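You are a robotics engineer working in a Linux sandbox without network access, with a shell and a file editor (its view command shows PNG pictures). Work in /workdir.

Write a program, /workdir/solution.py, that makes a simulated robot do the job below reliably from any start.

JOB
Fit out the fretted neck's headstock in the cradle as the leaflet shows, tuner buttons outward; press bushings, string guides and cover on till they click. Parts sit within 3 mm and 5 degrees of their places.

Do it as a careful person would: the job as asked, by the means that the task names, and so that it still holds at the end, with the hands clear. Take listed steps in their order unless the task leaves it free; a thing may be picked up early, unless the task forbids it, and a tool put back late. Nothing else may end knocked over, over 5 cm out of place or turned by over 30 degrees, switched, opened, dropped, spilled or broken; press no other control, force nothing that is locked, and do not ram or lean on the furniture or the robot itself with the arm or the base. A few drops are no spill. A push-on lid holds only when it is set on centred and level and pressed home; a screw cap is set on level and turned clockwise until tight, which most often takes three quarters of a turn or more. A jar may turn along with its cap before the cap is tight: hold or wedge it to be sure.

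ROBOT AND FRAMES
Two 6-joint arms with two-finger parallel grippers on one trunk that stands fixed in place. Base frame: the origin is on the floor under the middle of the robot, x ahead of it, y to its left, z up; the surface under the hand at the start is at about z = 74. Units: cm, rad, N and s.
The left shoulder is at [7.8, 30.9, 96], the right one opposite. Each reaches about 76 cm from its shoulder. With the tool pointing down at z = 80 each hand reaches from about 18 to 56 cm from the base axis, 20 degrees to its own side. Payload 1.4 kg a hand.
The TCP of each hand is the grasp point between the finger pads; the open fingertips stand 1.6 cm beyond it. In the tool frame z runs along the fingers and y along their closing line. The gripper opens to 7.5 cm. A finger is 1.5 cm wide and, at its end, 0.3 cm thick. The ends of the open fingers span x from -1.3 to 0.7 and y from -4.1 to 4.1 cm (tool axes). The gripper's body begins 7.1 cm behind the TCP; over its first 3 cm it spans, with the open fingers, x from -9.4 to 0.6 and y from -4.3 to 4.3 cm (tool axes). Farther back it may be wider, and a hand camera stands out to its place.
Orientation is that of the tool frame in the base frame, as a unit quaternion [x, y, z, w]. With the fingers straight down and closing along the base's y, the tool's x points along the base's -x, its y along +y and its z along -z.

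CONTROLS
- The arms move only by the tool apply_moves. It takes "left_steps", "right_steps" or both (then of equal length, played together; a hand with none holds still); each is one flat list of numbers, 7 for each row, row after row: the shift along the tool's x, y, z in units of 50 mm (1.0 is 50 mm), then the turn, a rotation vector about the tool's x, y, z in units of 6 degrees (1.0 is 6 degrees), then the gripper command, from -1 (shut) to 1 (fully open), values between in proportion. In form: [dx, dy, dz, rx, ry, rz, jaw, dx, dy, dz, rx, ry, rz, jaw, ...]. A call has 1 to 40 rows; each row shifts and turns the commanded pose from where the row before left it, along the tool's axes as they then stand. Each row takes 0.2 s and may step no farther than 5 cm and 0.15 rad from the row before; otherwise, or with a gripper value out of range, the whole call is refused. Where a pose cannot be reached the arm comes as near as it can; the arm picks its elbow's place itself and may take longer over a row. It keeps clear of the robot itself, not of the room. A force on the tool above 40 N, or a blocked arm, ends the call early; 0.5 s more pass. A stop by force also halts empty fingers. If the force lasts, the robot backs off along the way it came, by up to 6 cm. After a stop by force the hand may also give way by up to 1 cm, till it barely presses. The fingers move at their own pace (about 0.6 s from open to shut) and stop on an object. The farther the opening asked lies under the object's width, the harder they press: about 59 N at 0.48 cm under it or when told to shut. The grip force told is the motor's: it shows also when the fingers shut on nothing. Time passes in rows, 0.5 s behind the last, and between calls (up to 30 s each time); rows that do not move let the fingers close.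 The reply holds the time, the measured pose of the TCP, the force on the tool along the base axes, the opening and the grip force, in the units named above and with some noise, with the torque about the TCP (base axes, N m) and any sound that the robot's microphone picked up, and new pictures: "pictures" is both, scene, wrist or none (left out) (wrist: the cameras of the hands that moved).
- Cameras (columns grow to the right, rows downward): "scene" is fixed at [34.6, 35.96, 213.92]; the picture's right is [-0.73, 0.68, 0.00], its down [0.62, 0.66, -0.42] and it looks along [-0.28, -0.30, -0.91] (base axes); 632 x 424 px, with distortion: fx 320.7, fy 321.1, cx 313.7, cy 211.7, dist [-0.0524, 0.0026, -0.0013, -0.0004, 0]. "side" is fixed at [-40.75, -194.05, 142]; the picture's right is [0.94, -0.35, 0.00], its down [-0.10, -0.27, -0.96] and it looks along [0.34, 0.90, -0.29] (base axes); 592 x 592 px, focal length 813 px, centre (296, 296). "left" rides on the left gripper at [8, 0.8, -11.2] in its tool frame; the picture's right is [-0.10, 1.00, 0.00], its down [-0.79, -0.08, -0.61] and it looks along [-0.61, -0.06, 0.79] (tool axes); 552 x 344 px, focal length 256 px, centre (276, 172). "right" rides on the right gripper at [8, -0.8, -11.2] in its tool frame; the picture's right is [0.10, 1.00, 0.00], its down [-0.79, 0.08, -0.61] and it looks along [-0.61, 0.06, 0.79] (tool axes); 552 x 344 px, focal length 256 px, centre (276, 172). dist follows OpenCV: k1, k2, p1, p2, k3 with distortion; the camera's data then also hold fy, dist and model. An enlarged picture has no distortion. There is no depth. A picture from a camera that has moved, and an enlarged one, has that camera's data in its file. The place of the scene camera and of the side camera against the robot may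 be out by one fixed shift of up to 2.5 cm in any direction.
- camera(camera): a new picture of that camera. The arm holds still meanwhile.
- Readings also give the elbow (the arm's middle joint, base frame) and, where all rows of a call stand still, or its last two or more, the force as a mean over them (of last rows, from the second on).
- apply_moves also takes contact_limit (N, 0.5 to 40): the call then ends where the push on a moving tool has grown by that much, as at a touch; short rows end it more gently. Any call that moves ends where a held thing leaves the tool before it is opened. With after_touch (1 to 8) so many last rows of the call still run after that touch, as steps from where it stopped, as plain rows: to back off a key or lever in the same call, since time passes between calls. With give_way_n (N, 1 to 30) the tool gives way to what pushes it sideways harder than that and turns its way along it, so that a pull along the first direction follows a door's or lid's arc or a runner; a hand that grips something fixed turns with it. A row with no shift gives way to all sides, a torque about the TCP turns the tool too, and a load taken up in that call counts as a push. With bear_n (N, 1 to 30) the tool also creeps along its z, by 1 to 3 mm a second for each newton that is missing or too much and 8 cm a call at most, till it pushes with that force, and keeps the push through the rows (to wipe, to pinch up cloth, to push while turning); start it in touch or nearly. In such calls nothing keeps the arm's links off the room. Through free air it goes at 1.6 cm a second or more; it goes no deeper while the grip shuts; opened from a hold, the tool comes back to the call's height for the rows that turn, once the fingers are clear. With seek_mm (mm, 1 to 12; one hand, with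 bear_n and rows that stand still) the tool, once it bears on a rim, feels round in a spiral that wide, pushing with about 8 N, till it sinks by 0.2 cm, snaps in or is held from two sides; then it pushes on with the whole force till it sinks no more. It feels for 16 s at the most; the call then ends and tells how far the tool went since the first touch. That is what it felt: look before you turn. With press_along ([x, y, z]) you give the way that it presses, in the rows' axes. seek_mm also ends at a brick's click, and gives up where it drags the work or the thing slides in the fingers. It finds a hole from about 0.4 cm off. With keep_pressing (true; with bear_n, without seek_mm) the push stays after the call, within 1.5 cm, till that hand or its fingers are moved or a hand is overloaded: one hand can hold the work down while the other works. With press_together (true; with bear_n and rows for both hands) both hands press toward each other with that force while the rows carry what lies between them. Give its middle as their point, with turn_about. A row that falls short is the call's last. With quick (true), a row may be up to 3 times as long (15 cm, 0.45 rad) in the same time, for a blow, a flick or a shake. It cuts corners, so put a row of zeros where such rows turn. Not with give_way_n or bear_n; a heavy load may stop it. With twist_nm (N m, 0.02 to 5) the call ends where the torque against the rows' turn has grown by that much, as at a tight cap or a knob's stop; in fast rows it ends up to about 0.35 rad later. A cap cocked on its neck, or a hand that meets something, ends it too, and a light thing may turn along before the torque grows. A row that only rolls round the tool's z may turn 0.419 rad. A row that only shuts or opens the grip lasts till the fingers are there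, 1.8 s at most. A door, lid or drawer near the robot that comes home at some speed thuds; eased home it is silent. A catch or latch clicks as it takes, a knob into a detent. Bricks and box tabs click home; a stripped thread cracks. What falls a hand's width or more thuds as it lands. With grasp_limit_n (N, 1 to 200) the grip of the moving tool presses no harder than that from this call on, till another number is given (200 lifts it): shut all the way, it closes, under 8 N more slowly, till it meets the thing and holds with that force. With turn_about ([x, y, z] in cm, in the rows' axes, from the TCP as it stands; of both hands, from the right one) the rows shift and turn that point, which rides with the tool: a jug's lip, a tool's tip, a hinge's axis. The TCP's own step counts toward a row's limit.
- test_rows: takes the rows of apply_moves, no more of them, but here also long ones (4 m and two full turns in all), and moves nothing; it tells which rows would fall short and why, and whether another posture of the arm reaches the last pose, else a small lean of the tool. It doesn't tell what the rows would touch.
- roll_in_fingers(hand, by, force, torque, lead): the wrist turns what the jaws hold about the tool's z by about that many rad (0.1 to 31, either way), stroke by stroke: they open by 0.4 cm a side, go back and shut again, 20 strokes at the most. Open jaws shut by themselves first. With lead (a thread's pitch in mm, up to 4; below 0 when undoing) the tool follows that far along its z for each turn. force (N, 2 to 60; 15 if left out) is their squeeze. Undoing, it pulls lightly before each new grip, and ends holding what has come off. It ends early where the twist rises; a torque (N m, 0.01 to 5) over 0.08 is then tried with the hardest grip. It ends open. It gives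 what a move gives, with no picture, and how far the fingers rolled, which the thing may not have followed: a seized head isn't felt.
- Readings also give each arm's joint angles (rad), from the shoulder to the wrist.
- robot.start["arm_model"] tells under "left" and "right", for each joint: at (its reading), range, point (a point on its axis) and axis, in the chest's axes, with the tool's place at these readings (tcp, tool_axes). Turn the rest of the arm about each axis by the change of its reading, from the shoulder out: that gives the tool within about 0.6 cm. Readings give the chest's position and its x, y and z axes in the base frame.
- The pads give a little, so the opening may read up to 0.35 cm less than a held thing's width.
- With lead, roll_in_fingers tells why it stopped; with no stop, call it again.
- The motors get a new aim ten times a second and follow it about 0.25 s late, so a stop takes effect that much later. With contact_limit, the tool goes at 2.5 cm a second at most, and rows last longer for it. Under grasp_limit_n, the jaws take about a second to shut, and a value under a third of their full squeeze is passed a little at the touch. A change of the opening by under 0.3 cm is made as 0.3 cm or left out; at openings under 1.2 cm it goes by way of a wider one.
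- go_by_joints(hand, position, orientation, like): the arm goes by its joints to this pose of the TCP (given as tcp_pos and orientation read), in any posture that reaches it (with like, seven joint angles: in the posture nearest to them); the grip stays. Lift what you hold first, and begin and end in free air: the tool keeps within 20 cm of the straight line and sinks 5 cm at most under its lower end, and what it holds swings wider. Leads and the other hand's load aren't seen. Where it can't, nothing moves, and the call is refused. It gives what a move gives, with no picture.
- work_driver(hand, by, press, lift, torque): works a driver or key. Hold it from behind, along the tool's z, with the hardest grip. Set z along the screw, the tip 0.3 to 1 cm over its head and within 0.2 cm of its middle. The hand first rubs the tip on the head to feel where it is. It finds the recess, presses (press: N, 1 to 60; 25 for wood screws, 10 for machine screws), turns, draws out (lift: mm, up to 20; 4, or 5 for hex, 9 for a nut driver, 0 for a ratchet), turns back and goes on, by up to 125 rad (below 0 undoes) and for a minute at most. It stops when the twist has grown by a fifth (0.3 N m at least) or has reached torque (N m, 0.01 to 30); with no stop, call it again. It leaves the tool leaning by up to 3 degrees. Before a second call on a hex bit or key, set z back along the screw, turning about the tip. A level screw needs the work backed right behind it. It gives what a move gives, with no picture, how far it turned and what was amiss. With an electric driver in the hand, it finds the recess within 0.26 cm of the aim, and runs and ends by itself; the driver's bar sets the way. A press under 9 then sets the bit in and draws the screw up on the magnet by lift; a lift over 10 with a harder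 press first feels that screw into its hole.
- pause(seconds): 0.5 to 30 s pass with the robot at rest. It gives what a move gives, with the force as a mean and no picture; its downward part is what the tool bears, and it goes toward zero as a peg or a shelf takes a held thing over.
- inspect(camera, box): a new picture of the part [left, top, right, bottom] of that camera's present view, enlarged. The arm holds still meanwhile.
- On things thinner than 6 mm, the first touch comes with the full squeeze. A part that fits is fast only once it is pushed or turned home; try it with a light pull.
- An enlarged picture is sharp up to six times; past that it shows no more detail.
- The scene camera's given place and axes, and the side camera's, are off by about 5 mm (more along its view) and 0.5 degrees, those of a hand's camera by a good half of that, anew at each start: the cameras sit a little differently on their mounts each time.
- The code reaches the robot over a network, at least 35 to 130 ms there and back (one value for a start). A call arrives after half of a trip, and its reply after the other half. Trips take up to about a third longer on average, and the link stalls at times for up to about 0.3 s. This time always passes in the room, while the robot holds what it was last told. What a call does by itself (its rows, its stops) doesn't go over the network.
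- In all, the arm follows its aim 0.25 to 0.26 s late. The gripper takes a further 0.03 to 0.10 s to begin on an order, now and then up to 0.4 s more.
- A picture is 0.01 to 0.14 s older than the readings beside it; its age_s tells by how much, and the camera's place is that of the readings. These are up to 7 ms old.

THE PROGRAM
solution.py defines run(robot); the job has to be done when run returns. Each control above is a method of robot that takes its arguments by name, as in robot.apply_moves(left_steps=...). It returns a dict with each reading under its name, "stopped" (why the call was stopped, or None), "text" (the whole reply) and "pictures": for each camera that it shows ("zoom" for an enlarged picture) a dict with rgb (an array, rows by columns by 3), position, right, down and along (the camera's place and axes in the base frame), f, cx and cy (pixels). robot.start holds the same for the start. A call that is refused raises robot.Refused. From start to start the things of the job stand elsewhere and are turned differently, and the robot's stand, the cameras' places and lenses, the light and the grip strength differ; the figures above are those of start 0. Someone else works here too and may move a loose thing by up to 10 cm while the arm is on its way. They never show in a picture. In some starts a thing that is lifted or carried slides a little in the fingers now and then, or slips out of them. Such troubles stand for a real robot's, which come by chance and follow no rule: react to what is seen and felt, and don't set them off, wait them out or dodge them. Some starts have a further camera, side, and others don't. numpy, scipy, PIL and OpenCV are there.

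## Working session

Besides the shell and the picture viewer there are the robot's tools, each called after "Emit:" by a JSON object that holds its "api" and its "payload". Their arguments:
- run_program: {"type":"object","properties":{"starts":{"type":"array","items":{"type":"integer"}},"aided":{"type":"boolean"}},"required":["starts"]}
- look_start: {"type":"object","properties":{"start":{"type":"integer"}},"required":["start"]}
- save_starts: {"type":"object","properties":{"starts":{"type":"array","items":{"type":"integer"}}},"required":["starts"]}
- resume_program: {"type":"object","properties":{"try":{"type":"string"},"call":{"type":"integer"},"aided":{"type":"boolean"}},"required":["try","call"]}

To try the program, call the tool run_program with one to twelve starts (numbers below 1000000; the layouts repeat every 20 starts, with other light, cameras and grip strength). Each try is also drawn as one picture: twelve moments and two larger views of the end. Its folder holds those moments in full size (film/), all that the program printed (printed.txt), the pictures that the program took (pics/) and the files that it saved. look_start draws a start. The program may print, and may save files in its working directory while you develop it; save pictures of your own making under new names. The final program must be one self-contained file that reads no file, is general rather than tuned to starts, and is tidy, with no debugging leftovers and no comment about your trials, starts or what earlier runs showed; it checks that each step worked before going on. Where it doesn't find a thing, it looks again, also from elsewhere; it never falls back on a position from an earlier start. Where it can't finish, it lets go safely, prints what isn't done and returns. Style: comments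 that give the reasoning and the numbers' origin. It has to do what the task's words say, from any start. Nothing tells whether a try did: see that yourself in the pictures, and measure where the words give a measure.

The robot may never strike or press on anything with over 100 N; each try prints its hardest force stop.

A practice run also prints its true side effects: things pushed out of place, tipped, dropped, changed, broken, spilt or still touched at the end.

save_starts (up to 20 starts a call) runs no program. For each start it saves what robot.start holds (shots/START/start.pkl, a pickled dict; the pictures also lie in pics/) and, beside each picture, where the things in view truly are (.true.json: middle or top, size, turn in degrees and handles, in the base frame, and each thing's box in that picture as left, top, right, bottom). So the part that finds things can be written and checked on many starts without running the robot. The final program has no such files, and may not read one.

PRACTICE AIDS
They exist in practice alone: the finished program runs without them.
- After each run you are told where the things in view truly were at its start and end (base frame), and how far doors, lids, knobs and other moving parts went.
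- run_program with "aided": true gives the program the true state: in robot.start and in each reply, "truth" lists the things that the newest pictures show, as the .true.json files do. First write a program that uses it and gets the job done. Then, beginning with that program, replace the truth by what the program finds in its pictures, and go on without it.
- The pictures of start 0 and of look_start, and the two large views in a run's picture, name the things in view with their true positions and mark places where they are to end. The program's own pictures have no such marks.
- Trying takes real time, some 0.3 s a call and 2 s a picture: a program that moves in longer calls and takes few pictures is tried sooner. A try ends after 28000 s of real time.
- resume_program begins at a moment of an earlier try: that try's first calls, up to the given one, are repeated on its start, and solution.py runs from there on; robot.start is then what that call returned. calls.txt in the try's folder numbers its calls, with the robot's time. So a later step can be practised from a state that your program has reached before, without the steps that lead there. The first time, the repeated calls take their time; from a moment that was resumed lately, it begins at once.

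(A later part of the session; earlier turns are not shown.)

```bash
cd /workdir && cat src/4_arm.py
```

```text
# ------------------------------------------------------------------------------------- arms

class Kinematics:
    """One arm's geometry, restated at a posture with the fingers straight down."""

    MOVING = [0, 1, 3, 4, 5, 6]                       # the third reading belongs to no joint
    NEUTRAL = np.array([0, 0, 90, 90, 90, 0]) * DEG

    def __init__(self, model, chest):
        take = lambda key: np.array(model[key], float)[self.MOVING]
        self.zero, self.limits, self.points = take('at'), take('range'), take('point') + chest
        self.axes = take('axis') / norm(take('axis'), axis=1)[:, None]
        self.tool = pose(rot(unrot(np.array(model['tool_axes'], float).T.copy())), np.add(model['tcp'], chest))
        self.tool, self.axes, self.points = self.chain(self.NEUTRAL)
        self.zero = self.NEUTRAL
        # The last two axes meet in the wrist point; links in the arm's plane are complex numbers.
        wrist = np.r_[self.points[5, :2], self.points[4, 2]]
        self.wrist = apply(inv(self.tool), wrist)
        plane = [complex(p[0] - self.points[0, 0], p[2]) for p in (*self.points[1:4], wrist)]
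        self.shoulder, self.links = plane[0], np.diff(plane)
        self.signs = np.sign([self.axes[0, 2], self.axes[4, 0], self.axes[5, 2]])

    def chain(self, q):
        """The tool's pose, and each joint's axis and a point on it."""
        R, p, axes, points = np.eye(3), np.zeros(3), [], []
        for axis, point, turned in zip(self.axes, self.points, q - self.zero):
            axes.append(R @ axis)
            points.append(R @ point + p)
            R = R @ rot(axis * turned)
            p = points[-1] - R @ point
        return pose(R, p) @ self.tool, np.array(axes), np.array(points)

    def forward(self, q):
        return self.chain(q)[0]

    def jacobian(self, q, point):
        """Shift of a point carried by the tool, and the tool's turn, for each joint."""
        _, axes, points = self.chain(q)
        return np.vstack([np.cross(axes, point - points).T, axes.T])

    def solve(self, poses):
        """Joints for many poses at once (elbow up), and how nearly each stretches the arm straight."""
        wrist = poses[:, :3, :3] @ self.wrist + poses[:, :3, 3]
        dx, dy = (wrist[:, :2] - self.points[0, :2]).T
        heading = np.arctan2(dy, dx)
        E = Rotation.from_rotvec(-heading[:, None] * UP).as_matrix() @ poses[:, :3, :3] @ self.tool[:3, :3].T
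        lean = np.arctan2(E[:, 0, 2], E[:, 2, 2])
        upper, fore, hand = self.links
        reach = np.hypot(dx, dy) + 1j * wrist[:, 2] - hand * np.exp(-1j * lean) - self.shoulder
        bend = (abs(upper) ** 2 + abs(reach) ** 2 - abs(fore) ** 2) / (2 * abs(upper) * abs(reach))
        elbow = abs(upper) * np.exp(1j * (np.angle(reach) + np.arccos(np.clip(bend, -1, 1))))
        first, second = np.angle(upper / elbow), np.angle(fore / (reach - elbow))
        turned = np.c_[self.signs[0] * heading, first, second - first, lean - second,
                       self.signs[1] * np.arcsin(np.clip(-E[:, 1, 2], -1, 1)),
                       self.signs[2] * np.arctan2(E[:, 1, 0], E[:, 1, 1])]
        return self.NEUTRAL + turned, abs(reach) / (abs(upper) + abs(fore))

    def refine(self, T, q):
        for _ in range(3):
            now = self.forward(q)
            J = self.jacobian(q, now[:3, 3])
            q = q + np.linalg.solve(J.T @ J + 1e-6 * np.eye(6), J.T @ difference(now, T))
        return q


class Arm:
    """Moves one soft arm, and knows where its hand truly is as well as the filter does."""

    OPEN = 7.5
    STIFFNESS = np.array([75, 75, 75, 20, 10, 10]) * 100.0        # N cm per rad, from pressing on a board
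    HANGING = np.array([1, 0.9, 1, 2.2, 1.15, 1])                 # how much more each joint gives to a load that hangs free
    FRICTION = np.array([8, 26, 14, 16, 16, 14]) / 1000           # how far each joint trails its command
    HARDEST_PULSE = np.array([3, 2.2, 3, 3.2, 3.2, 3.2])          # in frictions; beyond this the shoulder leaps by a centimetre
    # The readings' errors, six numbers each: a joint's zero; its play, taken up against the friction;
    # its give under weight; its play, taken up by weight; a rest that changes as the joint turns;
    # then the twists of the camera on its mount and of the arm's foot.
    ZERO, DRAG, SAG, PLAY, REST, MOUNT, FOOT = (slice(i, i + 6) for i in range(0, 42, 6))
    USUAL = np.r_[np.zeros(6), np.array([-0.15, -0.1, -0.05, -0.05, -0.1, -0.05]) * DEG, np.zeros(30)]
    DOUBT = np.r_[np.array([0.8, 1.2, 1.2, 2.5, 2.5, 2.5,
                            0.1, 0.07, 0.07, 0.1, 0.1, 0.1,
                            0, 0.1, 0.15, 0.3, 0.5, 0.5,
                            0, 0, 0, 0.15, 0.2, 0.2,
                            0.08, 0.08, 0.1, 0.15, 0.2, 0.2]) * DEG,
                  [0.2, 0.2, 0.45], [0.35 * DEG] * 3, [0.12] * 3, [0.15 * DEG] * 3]
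    # The turn over which a rest is lost.  No weight takes up the first joint's play, so it floats in it.
    MEMORY = np.array([0.008, 0.2, 0.2, 0.2, 0.1, 0.1])

    def __init__(self, robot, side, belief):
        self.robot, self.side, self.belief = robot, side, belief
        start = robot.start
        self.kin = Kinematics(start['arm_model'][side], np.round(start['chest position']))
        self.foot = self.kin.points[0]
        self.errors, self.slot = self.USUAL.copy(), belief.add(self, np.diag(self.DOUBT ** 2))
        self.command = self.read_pose(start)
        self.aim = self.q = self.kin.refine(self.command, np.array(start[side + '_joint angles'])[self.kin.MOVING])
        picture = start['pictures'][side]
        self.mount = inv(self.command) @ self.camera_pose(picture)
        self.optics = np.array(picture['rgb'].shape[1::-1]), picture['f'], np.array([picture['cx'], picture['cy']])
        self.centre, self.band = np.zeros(6), self.FRICTION      # a joint stays put while its lag is within these
        self.pulse, self.skew = np.full((2, 6), 1.3), np.zeros(6)
        self.opening, self.held, self.clicks, self.lost = self.OPEN, None, 0, False
        self.read(start)

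    def read_pose(self, reply):
        return pose(Rotation.from_quat(reply[self.side + '_orientation']).as_matrix(), reply[self.side + '_tcp_pos'])

    @staticmethod
    def camera_pose(picture):
        return pose(rot(unrot(np.c_[picture['right'], picture['down'], picture['along']])), picture['position'])

    def read(self, reply):
        self.reply, self.fresh, self.width = reply, True, reply[self.side + '_width']
        # Joint angles come in ticks of 2 mrad, so they are bent to fit the TCP's pose, which is as
        # good as that in its turn and, at 0.1 mm, much finer in its place.
        q, told = np.array(reply[self.side + '_joint angles'])[self.kin.MOVING], self.read_pose(reply)
        weight = np.repeat([0.05, 1], 3)
        J = weight[:, None] * self.kin.jacobian(q, told[:3, 3])
        miss = weight * difference(self.kin.forward(q), told)
        self.arrive(q + np.linalg.solve(J.T @ J + np.eye(6), J.T @ miss) + self.skew, 0.02)

    def read_picture(self, picture):
        """A picture tells where its camera was; the readings are shifted to agree with that on average."""
        q = self.kin.refine(self.camera_pose(picture) @ inv(self.mount), self.q)
        self.skew += 0.3 * self.fresh * np.clip(q - self.q, -0.003, 0.003)
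        self.fresh = False
        self.arrive(q)

    def arrive(self, q, jolt=0.0):
        """The unexplained rest of each joint's error is forgotten as the joint turns, or by a jolt."""
        keep = np.ones(len(self.errors))
        keep[self.REST] = np.exp(-abs(q - self.q) / self.MEMORY - jolt)
        self.errors *= keep
        self.belief.fade(self.slot, keep, self.DOUBT)
        self.q = q
        self.correct(0)

    def correct(self, change):
        self.errors += change
        self.terms = self.error_terms(self.q, self.aim - self.q)
        self.true_q = self.q + (self.terms * self.errors[:30].reshape(5, 6)).sum(0)
        self.stand = at(*self.foot) @ twist(self.errors[self.FOOT]) @ at(*-self.foot)
        self.tool = self.stand @ self.kin.forward(self.true_q)
        self.lens = self.mount @ twist(self.errors[self.MOUNT])
        self.camera = self.tool @ self.lens

    def forget(self):
        self.belief.fade(self.slot, np.zeros(len(self.errors)), self.DOUBT)
        self.correct(self.USUAL - self.errors)

    def error_terms(self, q, lag):
        """What each kind of joint error is multiplied by.  Weights are rough: only their trend counts."""
        T, axes, points = self.kin.chain(q)
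        masses = [(1, 15.0, points[1:3].mean(0)), (2, 10.0, points[2:4].mean(0)), (3, 4.5, points[3:5].mean(0)),
                  (4, 4.0, points[5]), (5, 7.0, apply(T, [-4, 0, -11]))]
        torque = np.zeros(6)
        for last, weight, centre in masses:
            torque[:last + 1] += np.einsum('ij,ij->i', axes, np.cross(centre - points, -weight * UP))[:last + 1] / 100
        return np.array([np.ones(6), np.tanh(2 * (lag - self.centre) / self.FRICTION),
                         torque - [0, 8, 4, 0, 0, 0], np.tanh(torque / 0.05), np.ones(6)])

    @property
    def pose(self):
        return self.tool

    def sensitivity(self, camera=False):
        """Twist of the tool (or the camera) in the base frame for each number in the filter."""
        J = np.zeros((6, len(self.belief.P)))
        own = J[:, self.slot]
        own[:, :30] = np.tile(self.kin.jacobian(self.true_q, np.zeros(3)), 5) * self.terms.ravel()
        own[:, self.FOOT] = adjoint(at(*self.foot))
        if camera:
            own[:, self.MOUNT] = adjoint(self.camera)
        return J

    def strain(self, poses, margin=0.1):
        """A cost for each tool pose that grows toward the arm's limits; infinite within the margin (rad)."""
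        q, stretch = self.kin.solve(inv(self.stand) @ np.reshape(poses, (-1, 4, 4)))
        q = q - self.errors[self.ZERO]
        room = np.minimum(q - self.kin.limits[:, 0], self.kin.limits[:, 1] - q).min(1)
        cost = 3 * np.clip(0.35 - room, 0, 1) + 15 * np.clip(stretch - 0.9, 0, 1) + 30 * np.clip(stretch - 0.955, 0, 1)
        cost += 0.5 * (q[:, 4] - np.pi / 2) ** 2 + 0.1 * q[:, 5] ** 2
        return np.where((room > margin) & (stretch < 0.99 - 0.15 * margin), cost, np.inf).reshape(np.shape(poses)[:-2])

    def joints_for(self, T):
        """The readings at which the hand is truly at this pose."""
        T = inv(self.stand) @ T
        q = self.kin.refine(T, self.kin.solve(T[None])[0][0])
        return q - (self.error_terms(q, self.centre) * self.errors[:30].reshape(5, 6)).sum(0)

    def rows(self, aims):
        """Rows that lead the commanded pose through these joint angles, within a row's limits."""
        rows, steps, command, last = [], [], self.command, self.aim
        for aim in aims:
            whole = untwist(inv(command) @ self.kin.forward(aim))
            count = 1 + int(max(norm(whole[:3]) / 4.2, norm(whole[3:]) / 0.125))
            for between in np.linspace(last, aim, count + 1)[1:]:
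                T = self.kin.forward(between)
                x = untwist(inv(command) @ T)
                rows.append([*(x[:3] / 5), *(x[3:] / (6 * DEG)), 2 * self.opening / self.OPEN - 1])
                steps.append((between, T))
                command = T
            last = aim
        return np.array(rows), steps

    def allows(self, aims):
        """Whether the robot finds these rows in reach and clear of itself."""
        rows = self.rows(aims)[0]
        if len(rows) > 40:
            return True
        return 'fall short' not in self.robot.test_rows(**{self.side + '_steps': rows.ravel().tolist()})['text']

    def rejoin(self):
        """Rows count from a commanded pose that is never told.  A move to where the hand already is makes it known again."""
        side, reply = self.side, self.reply
        self.command, self.centre, self.lost = self.read_pose(reply), np.zeros(6), True
        self.aim, self.pulse = self.kin.refine(self.command, self.q), np.minimum(self.pulse, 1.6)
        with contextlib.suppress(self.robot.Refused):
            self.read(self.robot.go_by_joints(hand=side, position=reply[side + '_tcp_pos'],
                                              orientation=reply[side + '_orientation'], like=reply[side + '_joint angles']))
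            self.lost = False

    def send(self, aims):
        rows, steps = self.rows(aims)
        for i in range(0, len(rows), 40):
            reply = self.robot.apply_moves(**{self.side + '_steps': rows[i:i + 40].ravel().tolist()}, pictures='none')
            self.aim, self.command = steps[i:i + 40][-1]
            self.clicks += len(re.findall('heard:.*(?:snap|click)', reply['text']))
            self.read(reply)
            if reply['stopped'] or 'out of reach' in reply['text']:
                self.rejoin()
                raise Halt(f"the {self.side} arm: {reply['stopped']}") if reply['stopped'] else Setback(f'the {self.side} arm fell short')

    def keeps_up(self):
        """Whether the joints are where they were sent, but for friction.  If not, the command starts anew from the readings."""
        if (abs(self.aim - self.q - self.bias(self.q) - self.centre) < 2 * self.FRICTION + 0.03).all():
            return True
        self.rejoin()
        return False

    def effort(self, q, force, point):
        """How far the command must lead each joint to push with this force at a point in the tool's frame."""
        return self.kin.jacobian(q, apply(self.kin.forward(q), point))[:3].T @ force / self.STIFFNESS

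    def bias(self, q):
        """The lead that bears a held thing's weight."""
        if self.held is None or not self.held.kind.weight:
            return np.zeros(6)
        return self.HANGING * self.effort(q, self.held.kind.weight * UP, apply(self.held.T, self.held.kind.balance))

    def follow(self, path, pace=1.0, free=True):
        """Takes the joints along a path, easing in and out, each led by its friction.

        It ends with the command amid the friction band, so that nothing creeps on.  A move through free
        air also shows how large the friction is at present, and whether the robot's command has drifted."""
        if self.lost and free:
            self.rejoin()
        path = np.vstack([self.q, path])
        poses = [self.kin.forward(q) for q in path]
        moves = [untwist(inv(a) @ b) for a, b in zip(poses, poses[1:])]
        length = np.r_[0, np.cumsum([max(norm(x[:3]) / 4, norm(x[3:]) / 0.11, 1e-6) for x in moves])]
        count = int(1.6 * length[-1] / pace) + 4
        along = length[-1] * (1 - np.cos(np.pi * np.arange(1, count + 1) / count)) / 2
        stops = np.array([np.interp(along, length, joint) for joint in path.T]).T
        way, run, anchor, aims = np.zeros(6), np.zeros(6), self.q, []
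        for i, q in enumerate(stops):
            coming = stops[min(i + 2, count - 1)] - anchor
            new = np.where(abs(coming) > 0.002, np.sign(coming), way)
            run = np.where(new == way, run, 0) + abs(q - anchor) * (abs(coming) > 0.002)
            way, anchor = new, np.where(abs(coming) > 0.002, q, anchor)
            aims.append(q + self.bias(q) + self.centre + way * self.band)
        load = self.bias(path[-1])
        self.send(aims + [aims[-1], aims[-1], path[-1] + load + self.centre])
        if not self.keeps_up():
            raise Halt(f'something holds the {self.side} arm back')
        surplus = free * (aims[-1] - load - self.q - self.centre - way * self.band) * (run > 0.012)
        self.centre = self.centre + 0.25 * surplus
        if (abs(surplus) > 0.5 * self.FRICTION + 0.015).any() or (abs(self.centre) > 0.3 * self.FRICTION + 0.008).any():
            self.rejoin()
        else:
            self.band = np.clip(self.band + 0.25 * way * surplus, 0.6 * self.FRICTION, 1.7 * self.FRICTION)

    def straight(self, start, end):
        """Poses on a straight line, turning as the joints would, which keeps within their ranges."""
        x = untwist(inv(start) @ end)
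        count = 2 + int(max(norm(x[:3]) / 2.5, norm(x[3:]) / 0.15))
        a, b = self.kin.solve(inv(self.stand) @ np.array([start, end]))[0]
        poses = [pose((self.stand @ self.kin.forward(q))[:3, :3], p)
                 for q, p in zip(np.linspace(a, b, count), np.linspace(start[:3, 3], end[:3, 3], count))]
        return poses[1:-1] + [end]

    def move(self, T, pace=1.0, within=0.3, free=True):
        """Goes straight to a true pose, and makes up what the friction left over."""
        self.follow([self.joints_for(P) for P in self.straight(self.tool, T)], pace, free)
        lead = np.zeros(6)                            # for a joint that sticks
        for _ in range(3 if free else 0):
            miss, goal, before = untwist(inv(T) @ self.tool), self.joints_for(T), self.q
            if norm(miss[:3]) + 5 * norm(miss[3:]) < within:
                break
            self.follow([goal + lead])
            lead = np.where(abs(self.q - before) < 0.3 * abs(goal - before), lead + 0.6 * (goal - self.q), 0)
        if free and norm(self.tool[:3, 3] - T[:3, 3]) > within + 0.7:
            raise Halt(f'something is in the way of the {self.side} hand')

    def motion(self, points):
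        """How points in the tool's frame move for each joint's turn (n x 3 x 6)."""
        return np.array([self.kin.jacobian(self.true_q, point)[:3] for point in apply(self.tool, points)])

    def correction(self, T, points):
        """Turns of the shoulder and the wrist that best bring these points to where they are with the tool at T."""
        J = self.motion(points).reshape(-1, 6) * [0, 1, 0, 1, 1, 1]
        miss = (apply(T, points) - apply(self.tool, points)).ravel()
        return np.linalg.solve(J.T @ J + 0.1 * np.eye(6), J.T @ miss)

    def toward(self, T):
        return self.joints_for(T) - self.joints_for(self.tool)

    def creep(self, wanted, points, within):
        """Makes the small turns that wanted() gives, till the points are within that many cm.  Returns whether it moved.

        A joint that is led steadily jumps by some 6 mrad; a command that passes its friction for a single
        row moves it by less.  How far it must pass is learned for each joint and direction."""
        motion, start, learned = self.motion(points), self.q, self.pulse.copy()
        for count in range(8):
            left, before = wanted(), self.q
            if norm(motion @ left, axis=1).mean() < within * (0.7 if count else 1):
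                return count > 0
            shares = norm(motion * left, axis=1).mean(0)
            active = shares >= min(0.5 * within, shares.max())
            each = (left > 0).astype(int), np.arange(6)
            rest = self.q + self.bias(self.q) + self.centre
            lead = np.minimum(self.pulse[each] * self.band + 1.5 * np.minimum(abs(left), 0.015), self.HARDEST_PULSE * self.band)
            self.send([rest + active * np.sign(left) * lead, rest])
            if abs(self.q - start)[[0, 2]].max() > 0.012:         # idle joints give way: the hand touches something
                self.pulse = learned
                break
            done = (self.q - before) / np.where(active, left, 1)
            self.pulse[each] += active * np.select([done < 0.3, done < 0.6, done > 1.3], [0.15, 0.05, -0.2], 0)
            self.pulse = np.clip(self.pulse, 0.6, self.HARDEST_PULSE - 0.2)
        return True

    def push(self, change, force, point, wiggle=0.0):
        """Turns the joints by this much, bearing down with up to that force if something resists.

        If it still resists, the wrist can circle by a few mrad (wiggle) to find the way in."""
        goal = self.q + change
        moving = np.sign(change) * (abs(change) > 0.001)
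        edge = self.bias(goal) + self.centre + moving * self.band
        lead = self.effort(goal, -force * UP, point)
        arrived = lambda: (goal - self.q) @ change < 0.2 * change @ change
        self.send(np.linspace(self.q, goal, 5)[[1, 2, 3, 4, 4]] + edge)
        for share in (0.3, 0.6, 1.0):
            if not arrived():
                self.send([goal + edge + share * lead] * 2)
        if wiggle and not arrived():
            middle = np.where([0, 0, 0, 1, 1, 0], self.q + self.bias(goal) + self.centre + lead, self.aim)
            phases = np.arange(1, 29) * 2 * np.pi / 7
            self.send([middle + (self.band + wiggle * np.sin(a / 8)) * [0, 0, 0, np.cos(a), np.sin(a), 0] for a in phases] + [middle])
        self.relax()

    def bear(self, force, point):
        """Presses straight down for a moment with a point of the tool that rests on something.

        It eases off in the same call: between calls the robot may drop a hard push, and its command with it."""
        lead = self.effort(self.q, -force * UP, point)
        rest = self.q + self.centre
        ramp = np.linspace(rest, rest + lead + np.clip(lead, -self.FRICTION, self.FRICTION), 4)
        self.send(ramp[[1, 2, 3, 3, 3, 3, 2, 1]])
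        self.arrive(self.q, jolt=0.3)

    def relax(self):
        """Brings the command back amid the friction band, where no joint is driven."""
        end = self.q + self.bias(self.q) + self.centre
        self.send(np.linspace(self.aim, end, 3 + int(abs(end - self.aim).max() / 0.06))[1:])
        self.keeps_up()

    def grip(self, opening):
        self.opening = float(np.clip(opening, 0, self.OPEN))
        self.send([self.aim] * 3)

    def fingers(self, T=None, width=None):
        T, width = self.tool if T is None else T, self.width if width is None else width
        return [(FINGERS[side], T @ at(0, side * width / 2, 0)) for side in (-1, 1)]

    def as_read(self, T):
        """About where the robot itself takes the tool to be when it is truly at T."""
        return self.kin.forward(self.kin.solve((inv(self.stand) @ T)[None])[0][0] - self.errors[self.ZERO])

    def balls(self, T):
        """Centres and radii of balls that cover the arm, the hand and a long load when the tool is at T."""
        _, axes, points = self.kin.chain(self.kin.solve((inv(self.stand) @ T)[None])[0][0])
        arm = [points[2], *np.linspace(points[2], points[3], 5)[1:], points[4] + 1.5 * self.kin.signs[1] * axes[4], points[5]]
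        hand = apply(T, [(-0.5, 0, -0.5), (-2, 0, -5), (-6.5, 0, -8), (-2, 0, -9), (2, 0, -12), (8, 0, -12)])
        load = apply(T @ self.held.T, self.held.kind.spine) if self.held else np.zeros((0, 3))
        return np.vstack([arm, hand, load]), np.r_[5, 4, 4, 4, 4.2, 4.2, 4, 2.5 + self.width / 3, 5, 5.5, 5.5, 2.5, 3, [4.5] * len(load)]
```

```bash
cd /workdir && cat src/9a_hands.py
```

```text
# --------------------------------------------------------------------------------- handling

def slip(part, shift, turn):
    """Covariance for a held part that has slid between the pads, which keep it from moving across them."""
    hold = part.hold
    spin = scatter(np.eye(4), hold.point, np.r_[0, 0, 0, turn * hold.rounded])
    turn = turn * min(1, 5 / part.shape.radius)
    return scatter(part.T, hold.point, [shift, shift / 5, shift, turn / 3, turn, turn / 3]) + spin


def withdrawn(T, part, width, spare):
    """The tool drawn up from T till both fingertips are that far above the part; the fingers stay in their planes."""
    lowest = apply(T, tip_corner(T))[2] - abs(T[2, 1]) * width / 2
    way = UP - T[2, 1] * T[:3, 1]
    return pose(T[:3, :3], T[:3, 3] + way / way[2] * (apply(part.pose, part.shape.corners)[:, 2].max() + spare - lowest))


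class Hands:
    """Takes parts up, sets them down, and fits and presses them under the eyes of both cameras."""

    def __init__(self, scene, survey, planner):
        self.scene, self.survey, self.planner = scene, survey, planner

    # --- taking and leaving

    def pick(self, way):
        scene, arm, part, hold = self.scene, way.arm, way.part, way.hold

        def target():
            yaws = closings(part.pose, hold)
            if not len(yaws):
                raise Setback(f'the {part.kind.name} lies otherwise than it seemed')
            return grasp(part.kind, part.pose, hold, yaws[np.cos(yaws - way.yaw).argmax()], way.pitch)
        arm.grip(way.opening)
        scene.travel(arm, withdrawn(target(), part, way.opening, 3))
        self.survey.confirm(arm, part, closely=True)
        arm.move(withdrawn(target(), part, way.opening, 0.4), within=0.2)
        self.survey.confirm(arm, part)
        arm.move(target(), free=False)
        for attempt in range(4):
            self.survey.confirm(arm, part)
            pads = apply(inv(target()) @ part.pose, [hold.point])
            miss = (apply(target(), pads) - apply(arm.tool, pads))[0]
            if abs(miss[2]) < max(0.3 * hold.depth, 0.09) * (1 + attempt / 3) and norm(miss[:2]) < 0.14 * (1 + attempt / 3):
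                break
            if norm(miss) > 0.8 or attempt == 3:
                raise Setback(f'the fingers did not get round the {part.kind.name}', part.place)
            arm.creep(lambda: arm.correction(target(), pads), pads, 0.1)
        if part is scene.neck and part.pose[2, 3] < BENCH_Z + 0.3:
            scene.berth = part.pose
        arm.grip(0)
        if not (0.1 if hold.rough else hold.width - 0.55) < arm.width < hold.width + 0.35:
            arm.grip(way.opening)
            raise Setback(f'the fingers missed the {part.kind.name}', part.place)
        # The pads have centred the part and squared it up.
        T = inv(arm.tool) @ part.pose
        axis, onto = (T[:3, 2], [1, 0, 1]) if hold.axis is None else (T[:3, :3] @ hold.axis, [0, 1, 0])
        R = swing(axis, axis * onto) @ T[:3, :3]
        T = inv(canonical(part.kind, hold, inv(pose(R, apply(T, hold.point) * [1, 0, 1] - R @ hold.point))))
        part.hold, arm.held = hold, part
        part.put(T, np.zeros((6, 6)), arm)
        part.loosen(slip(part, 0.15, 5 * DEG))
        arm.move(raised(arm.tool, 1.5), pace=0.5, free=False)
        if not hold.rough:
            self.check_held(arm)

    def check_held(self, arm, views=()):
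        """Measures how the part sits in the fingers.  Returns whether every picture showed it."""
        scene, part = self.scene, arm.held
        if not views and part is scene.neck:
            views = [scene.watching(scene.other(arm), apply(part.pose, UP), 10)]
        views = views or [scene.picture(arm, part.place, part.shape.radius + 1)]
        part.loosen(slip(part, 0.04, 2 * DEG))
        if any(fit.count and (fit.support < 0.45 or fit.surprise > 4) for fit in (scene.fit(view, part) for view in views)):
            self.follow_slide(part, views)
        seen = [scene.measure(view, part) for view in views]
        if seen[0] is False or part is scene.neck and False in seen:
            raise Setback(f'the {part.kind.name} is not in the fingers as it was', part.place)
        return all(seen)

    def follow_slide(self, part, views):
        """Tries the ways in which a part can slide and swing between the pads, and takes one that fits clearly better."""
        scene, T, P = self.scene, part.T, self.scene.belief.P
        point, down = apply(T, part.hold.point), unit(-part.holder.tool[2, :3] * [1, 0, 1])
        swings = [rot(turn * DEG * min(1, 5 / part.shape.radius) * Y) for turn in (0, -9, 9, -18, 18)]
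        tries = [(pose(R, point + slide * down - R @ point) @ T, 1) for slide in np.arange(-1, 6) * 0.3 for R in swings] + [(T, 3)]
        best = scene.support(views, part) + 0.17, T, P            # chance alone gains up to 0.13
        for part.T, wide in tries:
            scene.belief.P = P.copy()
            part.loosen(slip(part, 0.14 * wide, 5 * DEG * wide))
            best = max(best, (scene.support(views, part), part.T, scene.belief.P), key=lambda entry: entry[0])
        _, part.T, scene.belief.P = best

    def let_go(self, arm, base=None):
        """Opens the fingers as far as their room allows, and lifts them clear of the part."""
        part, arm.held = arm.held, None
        narrow, wide = (self.scene.room(arm, arm.tool, arm.width + play, [part], 0.4, planning=True) for play in (0.8, 1.5))
        T = inv(base.pose) @ part.pose if base else part.pose
        part.put(T, doubt(T, np.zeros(3), 0.1, 0.15, *[4 * DEG / max(part.shape.radius, 2)] * 2), base)
        arm.grip(arm.width + (1.5 if wide > narrow - 0.03 else 0.8))
        arm.move(withdrawn(arm.tool, part, arm.width, 1.5), pace=0.7, free=False)

    def put_down(self, arm, P):
        """Sets the held part on the bench at P."""
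        part = arm.held
        self.scene.travel(arm, raised(P, 2.0) @ inv(part.T), within=0.3)
        with contextlib.suppress(Setback):            # however it sits in the fingers, it has to be set down
            self.check_held(arm)
        arm.move(raised(P, 0.35) @ inv(part.T), pace=0.5, within=0.2)
        arm.push(arm.toward(raised(arm.tool, P[2, 3] - part.pose[2, 3] - 0.25)), 0.5, apply(part.T, part.kind.balance))
        P = pose(P[:3, :3], np.r_[part.pose[:2, 3], P[2, 3]])
        self.let_go(arm)
        part.put(P, doubt(P, part.kind.balance, 0.3, 0.04, 2 * DEG, 5 * DEG))

    def abandon(self, arm):
        """Lets go of a part that can't be laid down well: over the open bench if possible, as low as it will go."""
        scene, part = self.scene, arm.held
        for place in self.planner.free_places(part):
            if scene.reach(arm, at(*place - part.place + 5 * UP) @ arm.tool):
                break
        drop = next(h for h in np.arange(0, 60, 0.2) if scene.room(arm, raised(arm.tool, -h), arm.width) < 0.3)
        arm.move(raised(arm.tool, -drop), pace=0.4, free=False)
        self.let_go(arm)

    # --- fitting

    def watch(self, worker, T, marks, spent=()):
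        """Brings the other hand's camera to where it sees these points from a second side, with the worker's tool at T.

        Returns its line of sight; those that are spent have been tried and are avoided."""
        scene, point = self.scene, marks.mean(0)
        arm = scene.other(worker)
        poses, costs = scene.viewpoints(arm, point, (25, 30, 36, 43), range(-25, 66, 10))
        poses, costs = np.concatenate([poses, [arm.tool]]), np.r_[0.5 * costs + 1, 0 if scene.in_sight(arm, point) else np.inf]
        eyes = (poses @ arm.lens)[:, :3, 3]
        distance = norm(point - eyes, axis=1)
        rays = (point - eyes) / distance[:, None]
        parallax = np.arccos(abs(rays @ unit(point - worker.camera[:3, 3])))
        costs += 6 * np.maximum(60 * DEG - parallax, 0) + 3 * abs(np.arccos(-rays[:, 2]) - 55 * DEG) + 0.08 * distance
        costs += sum(4 * (rays @ ray > np.cos(15 * DEG)) for ray in spent)
        screens = worker.fingers(T) + [(HAND_BODY, T), (ROOM, scene.cradle.T)]
        screens += [(t.shape, t.pose) for t in scene.parts if t is not worker.held and 1 < norm((t.place - point)[:2]) < 9]
        for mark in marks:
            hidden = np.zeros(len(eyes), bool)
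            for shape, T in screens:
                local, eye = apply(inv(T), eyes), apply(inv(T), mark)
                for solid in shape.solids:
                    hidden |= solid.hides(local, eye, -0.05)
            costs += 6 * hidden / len(marks)
        scene.go_best([(arm, poses, costs)], make_way=False)
        return unit(point - arm.camera[:3, 3])

    def view_seat(self, arm, worker, seat, part):
        """A picture of a part and its seat, in which the base and the parts already on it have been measured."""
        scene = self.scene
        middle, radius = (apply(seat.pose, seat.travel * UP) + apply(part.pose, UP)) / 2, max(2.6, part.shape.radius + 0.5)
        if part is scene.neck:
            middle, radius = (part.place, 12) if arm is worker else (middle, 6.5)
        view = scene.picture(arm, middle, radius)
        scene.anchor(view, seat.base)
        for other in scene.parts:
            if other is not part and other.holder and norm((other.place - middle)[:2]) < radius - 1:
                scene.measure(view, other)
        return view

    def observe(self, worker, seat):
        """Both cameras measure the held part against its seat.  Returns whether both saw it."""
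        return self.check_held(worker, [self.view_seat(arm, worker, seat, worker.held) for arm in (worker, self.scene.other(worker))])

    def aim(self, arm, target, marks, within, look):
        """Lines the tool up so that the shoulder alone, turning on, takes it to target().

        The joints stick and slip by millimetres; with one joint moving, that can't put the tool off sideways."""
        def wanted():
            change = arm.correction(target(), marks())
            slope = -arm.motion(marks())[:, 2, 1].mean()
            change[1] -= np.clip(change[1], 0.1 / slope, 0.7 / slope)
            return change
        for attempt in range(5):
            look()
            if not arm.creep(wanted, marks(), within * (1 + 0.25 * attempt)):
                return

    def insert(self, arm, seat, goal):
        """Brings the held part into its seat and lets it go; goal is its pose on the seat's base."""
        scene, part = self.scene, arm.held
        marks = lambda: apply(part.T, seat.marks)
        above = lambda height: raised(seat.base.pose @ goal, height) @ inv(part.T)
        height, home = lambda: seat.miss(part)[1], seat.travel - seat.entry
        look = lambda: self.observe(arm, seat)

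        def push(change, force, wiggle):              # at the pads, since the neck would tip between them
            arm.push(change, force, apply(part.T, part.hold.point), wiggle)
            look()
        corners = part.shape.corners
        foot = min(norm(corners[corners[:, 2] < 0.3, :2], axis=1).max(), 1.5)
        sights = lathe(*[(foot, z) for z in (0.1, 0.35, 0.6, 0.85)], sides=4)
        clicks, spent = arm.clicks, []
        ledge = seat.travel                           # the height at which the part is next likely to catch
        scene.travel(arm, above(ledge + 1.3), within=0.4)
        for attempt in range(6):
            for _ in range(3 if attempt in (0, 2, 4) and ledge == seat.travel else 0):
                spent.append(self.watch(arm, above(ledge + 0.2), apply(above(ledge + 0.2) @ part.T, sights), spent))
                if look():
                    break
            arm.move(above(ledge + 0.35), pace=0.5, within=0.2, free=ledge == seat.travel)
            self.aim(arm, lambda: above(ledge - 0.03), marks, seat.within, look)
            for wiggle in (0, 0.008, 0.016):
                if height() > ledge - 0.15:
                    push(arm.correction(above(ledge - 0.3), marks()) * [0, 1, 0, 0, 0, 0], 2.0, wiggle)
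            wiggle, passed = 0.0, height() <= ledge - 0.15
            while passed and height() > home + 0.06 and wiggle < 0.02:
                before = height()
                push(arm.toward(above(max(before - 0.9, -0.1))), 4.0, wiggle)
                wiggle += 0.008 * (height() > before - 0.1)
            if height() < min(home + 0.25, seat.travel - 0.15):
                break
            ledge = height() if passed else ledge
            arm.move(raised(arm.tool, 0.7 if ledge == seat.travel else 0.3), pace=0.5, free=False)
        else:
            raise Setback(f'the {part.kind.name} did not go in')
        for _ in range(4 * (part.kind is NUT)):       # its slot is open at the ends, so that nothing centres it
            if arm.creep(lambda: arm.correction(above(height()), marks()) * [0, 0, 0, 1, 1, 1], marks(), 0.07):
                look()
        seat.part, seat.clicked, seat.presses = part, arm.clicks > clicks, 0
        self.let_go(arm, seat.base)

    def press(self, seat, favourite):
        """Bears down on a part that stands in its seat, harder and harder, till it clicks.  Returns the arm."""
        scene, part = self.scene, seat.part
        top = part.shape.corners[:, 2].max() * UP
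        opening = 2 * POST_RADIUS + 0.25 if part.kind is BUSHING else 0.3          # astride the post
        arm, R = self.planner.pressing(part, apply(seat.pose, top), opening, favourite)
        corner, clicks = tip_corner(R), arm.clicks
        above = lambda height: pose(R, apply(part.pose, top) + height * UP - R @ corner)
        miss = lambda: apply(part.pose, top) - apply(arm.tool, corner)
        post = max(seat.travel - seat.miss(part)[1] - top[2], 0.0)
        brim = 0.7 * part.shape.corners[:, 1].max()   # from farther out the fingertips would slip off
        arm.grip(opening)
        scene.travel(arm, above(post + 1.2), within=0.4)
        self.watch(arm, above(post + 0.2), apply(part.pose, ring(0.6, top[2] - 0.3, sides=8)))

        def look():
            scene.measure(scene.picture(arm, apply(arm.tool, corner), 2.6), Fingers(arm))
            scene.measure(self.view_seat(arm, arm, seat, part), part)
        for eye in scene.arms:
            scene.measure(self.view_seat(eye, arm, seat, part), part)
        arm.move(above(post + 0.35), pace=0.5, within=0.2)
        self.aim(arm, lambda: above(post), lambda: [corner], 0.06, look)
        arm.push(arm.correction(above(post - 0.2), [corner]) * [0, 1, 0, 0, 0, 0], 1.0, corner)
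        if miss()[2] < -0.15:
            arm.push(arm.toward(raised(arm.tool, miss()[2] - 0.2)), 2.0, corner)
        with contextlib.suppress(Halt):               # at some 30 N the robot counts the arm as blocked
            for force in (14, 20, 25, 30, 35):
                if arm.clicks == clicks and norm(miss()[:2]) < brim:
                    seat.presses += force == 20
                    arm.bear(force, corner)
        arm.relax()
        seat.clicked = arm.clicks > clicks
        arm.move(raised(arm.tool, 3), pace=0.7, free=False)
        return arm
```

```bash
cd /workdir && cat src/9b_job.py
```

```text
# ---------------------------------------------------------------------------------- the job

class Job:
    """The leaflet's steps, in its order."""

    MOVES, PATIENCE = 200, 24                         # in all, and with no gain; a smooth job takes some 40

    def __init__(self, robot):
        self.scene = Scene(robot)
        self.survey, self.planner = Survey(self.scene), Planner(self.scene)
        self.hands = Hands(self.scene, self.survey, self.planner)
        self.seats, self.worker = [], self.scene.arms[0]
        self.doubts = []                              # places where something was amiss

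    def prepare(self):
        scene, survey = self.scene, self.survey
        survey.find_fixtures()
        survey.calibrate()
        survey.search(lambda: False)
        cradle, neck = scene.cradle, scene.neck
        pocket, posts = PLATE_TOP - BOARD_TOP, BOARD_TOP + POST_TOP - NECK_SEAT
        corners = oblong(span(0, TUNER_HALF), span(0, TUNER_HALF), 0)[:, :2]
        # A machine head's button points along its y, so that the far row is turned by half a turn.
        self.seats = [Seat(TUNER, cradle, at(x, y, BOARD_TOP, np.pi * (y < 0)), pocket, pocket, corners, 0.05) for x, y in POSTS]
        self.seats.append(Seat(NECK, cradle, at(0, 0, NECK_SEAT), posts, posts - 0.05, POSTS + [(SADDLE_FRONT, 0)], 0.07))
        self.seats += [Seat(BUSHING, neck, at(x, y, HEAD_TOP - SLEEVE_TOP), posts - HEAD_TOP + SLEEVE_TOP, 1.0, clicks=True)
                       for x, y in POSTS]
        self.seats += [Seat(GUIDE, neck, at(GUIDE_X, y, HEAD_TOP - PIN_TOP), PIN_TOP, 0.45, clicks=True) for y in span(0, GUIDE_Y)]
        self.seats.append(Seat(COVER, neck, at(RECESS_X, 0, HEAD_TOP - TAB_TOP), TAB_TOP, 0.3,
                               [(x, 0) for x in span(0, TAB_HALF_X)], clicks=True))
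        slot = FRETBOARD_TOP - SLOT_FLOOR
        # The fingertips reach the fretboard before the nut is down; it sinks the rest by itself.
        self.seats.append(Seat(NUT, neck, at(SLOT_X, 0, SLOT_FLOOR), slot, slot - 0.2, [(0, y) for y in span(0, NUT_HALF_Y)]))

    def loose(self, kind):
        return [thing for thing in self.scene.things if thing.kind is kind and thing.holder is None]

    def attempt(self, action, *arguments):
        """Runs an action and returns whether it went well."""
        self.scene.errand = None
        try:
            action(*arguments)
        except (Setback, Halt, self.scene.robot.Refused) as setback:
            print('Setback:', setback)
            self.planner.shun()
            self.doubts.append(getattr(setback, 'place', None))
            return False
        return True

    def work(self):
        """Goes on with the first step that is not done, and looks each step over before the next."""
        step, idle = None, 0
        for _ in range(self.MOVES):
            left = [seat for seat in self.seats if not seat.done]
            kind = left[0].kind if left else None
            if any(arm.held for arm in self.scene.arms):
                well = False
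            elif not self.seats:
                well = self.attempt(self.prepare)
            elif step and step is not kind:
                kind, step = step, None
                well = self.attempt(self.review, kind)
            elif left:
                step = kind
                well = self.attempt(self.advance, kind, [seat for seat in left if seat.kind is kind])
            else:
                return
            if not well:
                self.recover(kind)
            idle = 0 if sum(not seat.done for seat in self.seats) < len(left) else idle + 1
            if idle > self.PATIENCE:
                return

    def advance(self, kind, seats):
        """One move: presses a part that waits for it, or brings a part to its seat or a step nearer."""
        hands, planner = self.hands, self.planner
        for seat in seats:
            if seat.part and seat.clicks:
                self.worker = hands.press(seat, self.worker)
                if not seat.clicked:
                    planner.shun()
            if seat.part:
                return self.check(seat)
        if not any(self.survey.search(lambda: self.loose(kind), afresh) for afresh in (False, True)):
            raise Setback(f'no {kind.name} is to be seen')
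        way = planner.plan(self.loose(kind), seats)
        arm = self.worker = way.arm
        hands.pick(way)
        seat, goal = way.goal
        if seat is None:
            hands.put_down(arm, goal)
            if way.falls:
                self.scene.lose(way.part)
                self.survey.scan(way.part.place, 8)
            return
        goals, poses = planner.seat_goals(seats)
        seat, goal = goals[planner.placing(arm, poses)]
        hands.insert(arm, seat, goal)
        self.check(seat)

    def check(self, seat):
        """Looks at a part that has just been left in its seat: from where the cameras are, and in doubt from new sides."""
        if not self.judge(seat, [self.hands.view_seat(arm, self.worker, seat, seat.part) for arm in self.scene.arms], final=False):
            self.review(seat.kind)
        if not seat.part:
            raise Setback(f'the {seat.kind.name} is not in its seat', seat.pose[:3, 3])

    def judge(self, seat, views, final=True):
        """Whether a seat is done or holds a part that waits to be pressed.  If not, and that is final, it counts as empty."""
        scene = self.scene
        part = seat.part = seat.part or scene.add(seat.kind, seat.pose, np.zeros((6, 6)))
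        seen = self.survey.sound(seat, part, views) > seat.kind.proof
        sideways, height, tilt, _ = seat.miss(part)
        # A click proves a push fit.  If none was heard, a part that five hard pushes leave flush counts as home.
        seat.done = seat.clicked or seen and seat.holds(part) and (not seat.clicks or seat.presses >= 5)
        waits = seen and seat.clicks and seat.presses < 6 and sideways < 0.25 and height < seat.travel - 0.1 and tilt < 15 * DEG
        if final and not (seat.done or waits):
            seat.part = None
            if seen:
                part.put(part.pose, doubt(part.pose, np.zeros(3), 0.3, 0.1, *[4 * DEG / max(part.shape.radius, 2)] * 2))
            else:
                scene.lose(part)
        return seat.done or waits

    def review(self, kind):
        """Looks afresh, from two sides, at the seats of one kind that no click has proved."""
        scene = self.scene
        seats = [seat for seat in self.seats if seat.kind is kind and not seat.clicked and (seat.part or kind is not NECK)]
        if not seats:
            return
        eyes, middle = [], apply(seats[0].base.pose, np.mean([seat.T[:3, 3] for seat in seats], 0) + UP)
        heel = apply(scene.neck.pose, [SADDLE_FRONT - 2, 0, 1.5]), 50, 0
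        # A picture counts only while its arm stays put, so each arm takes one, when both are in place.
        for arm, (point, slope, heading) in zip(scene.arms, [(middle, 40, -50), heel if kind is NECK else (middle, 40, 50)]):
            with contextlib.suppress(Setback):
                eyes.append((scene.face(point, [arm], 28, slope * DEG, heading * DEG, make_way=not eyes), point))
        if not eyes:
            raise Setback(f'no place to look at the {kind.name} from')
        views = [scene.picture(arm, point, 7.5) for arm, point in eyes]
        for view in views:
            scene.anchor(view, seats[0].base)
        for seat in seats:
            # A loose part that lies over a seat would pass for one that is in it.
            if seat.part or all(norm((part.pose - seat.pose)[:2, 3]) > 1 for part in self.loose(kind)):
                self.judge(seat, views)

    def free_hand(self, arm):
        """Lifts a hand off the work and sets down what it holds."""
        scene, part = self.scene, arm.held
        arm.relax()
        if part and arm.width < 0.1:
            self.doubts.append(part.place)
            arm.held = None
            scene.lose(part)
        if arm.tool[2, 3] < BENCH_Z + 9:
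            if scene.apart(arm, raised(arm.tool, 3)) < 1.5:
                scene.park(scene.other(arm))
            with contextlib.suppress(Setback):
                arm.move(raised(arm.tool, 3), pace=0.5, free=False)
        if arm.held:
            try:
                stops = self.planner.stopovers(part).reshape(-1, 4, 4)
                self.hands.put_down(arm, stops[self.planner.placing(arm, stops)])
            except Setback:
                if part is scene.neck:
                    raise
                self.hands.abandon(arm)
                self.doubts.append(part.place)

    def recover(self, kind):
        """Frees the hands and brings what is known up to date: the large things, the seats, the places in doubt."""
        scene = self.scene
        for arm in scene.arms:
            self.attempt(self.free_hand, arm)
        if not self.seats or any(arm.held for arm in scene.arms):
            return
        for thing in self.loose(NECK) + self.loose(BLOCK):
            self.attempt(self.survey.follow_up, thing)
        for step in {kind, TUNER if kind is NECK and scene.neck.pose[2, 3] < BENCH_Z + 1 else kind}:
            self.attempt(self.review, step)
        places, self.doubts = [place for place in self.doubts if place is not None], []
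        for place in places:
            self.attempt(self.survey.scan, np.r_[place[:2], BENCH_Z + 1], 12)

    def leave(self):
        """Lets go of everything, swings both arms away, and says what is not done."""
        for arm in self.scene.arms:
            self.attempt(self.free_hand, arm)
            if arm.held:
                self.attempt(self.hands.abandon, arm)
        for arm in self.scene.arms:
            self.attempt(self.scene.park, arm)
        left = collections.Counter(seat.kind.name for seat in self.seats if not seat.done)
        if not self.seats:
            print('Not done: the cradle and the neck were not found.')
        elif left:
            print('Not done:', ', '.join(f'{count} x {name}' for name, count in left.items()))
        else:
            print('All parts are fitted.')


def run(robot):
    job = Job(robot)
    job.work()
    job.leave()
```

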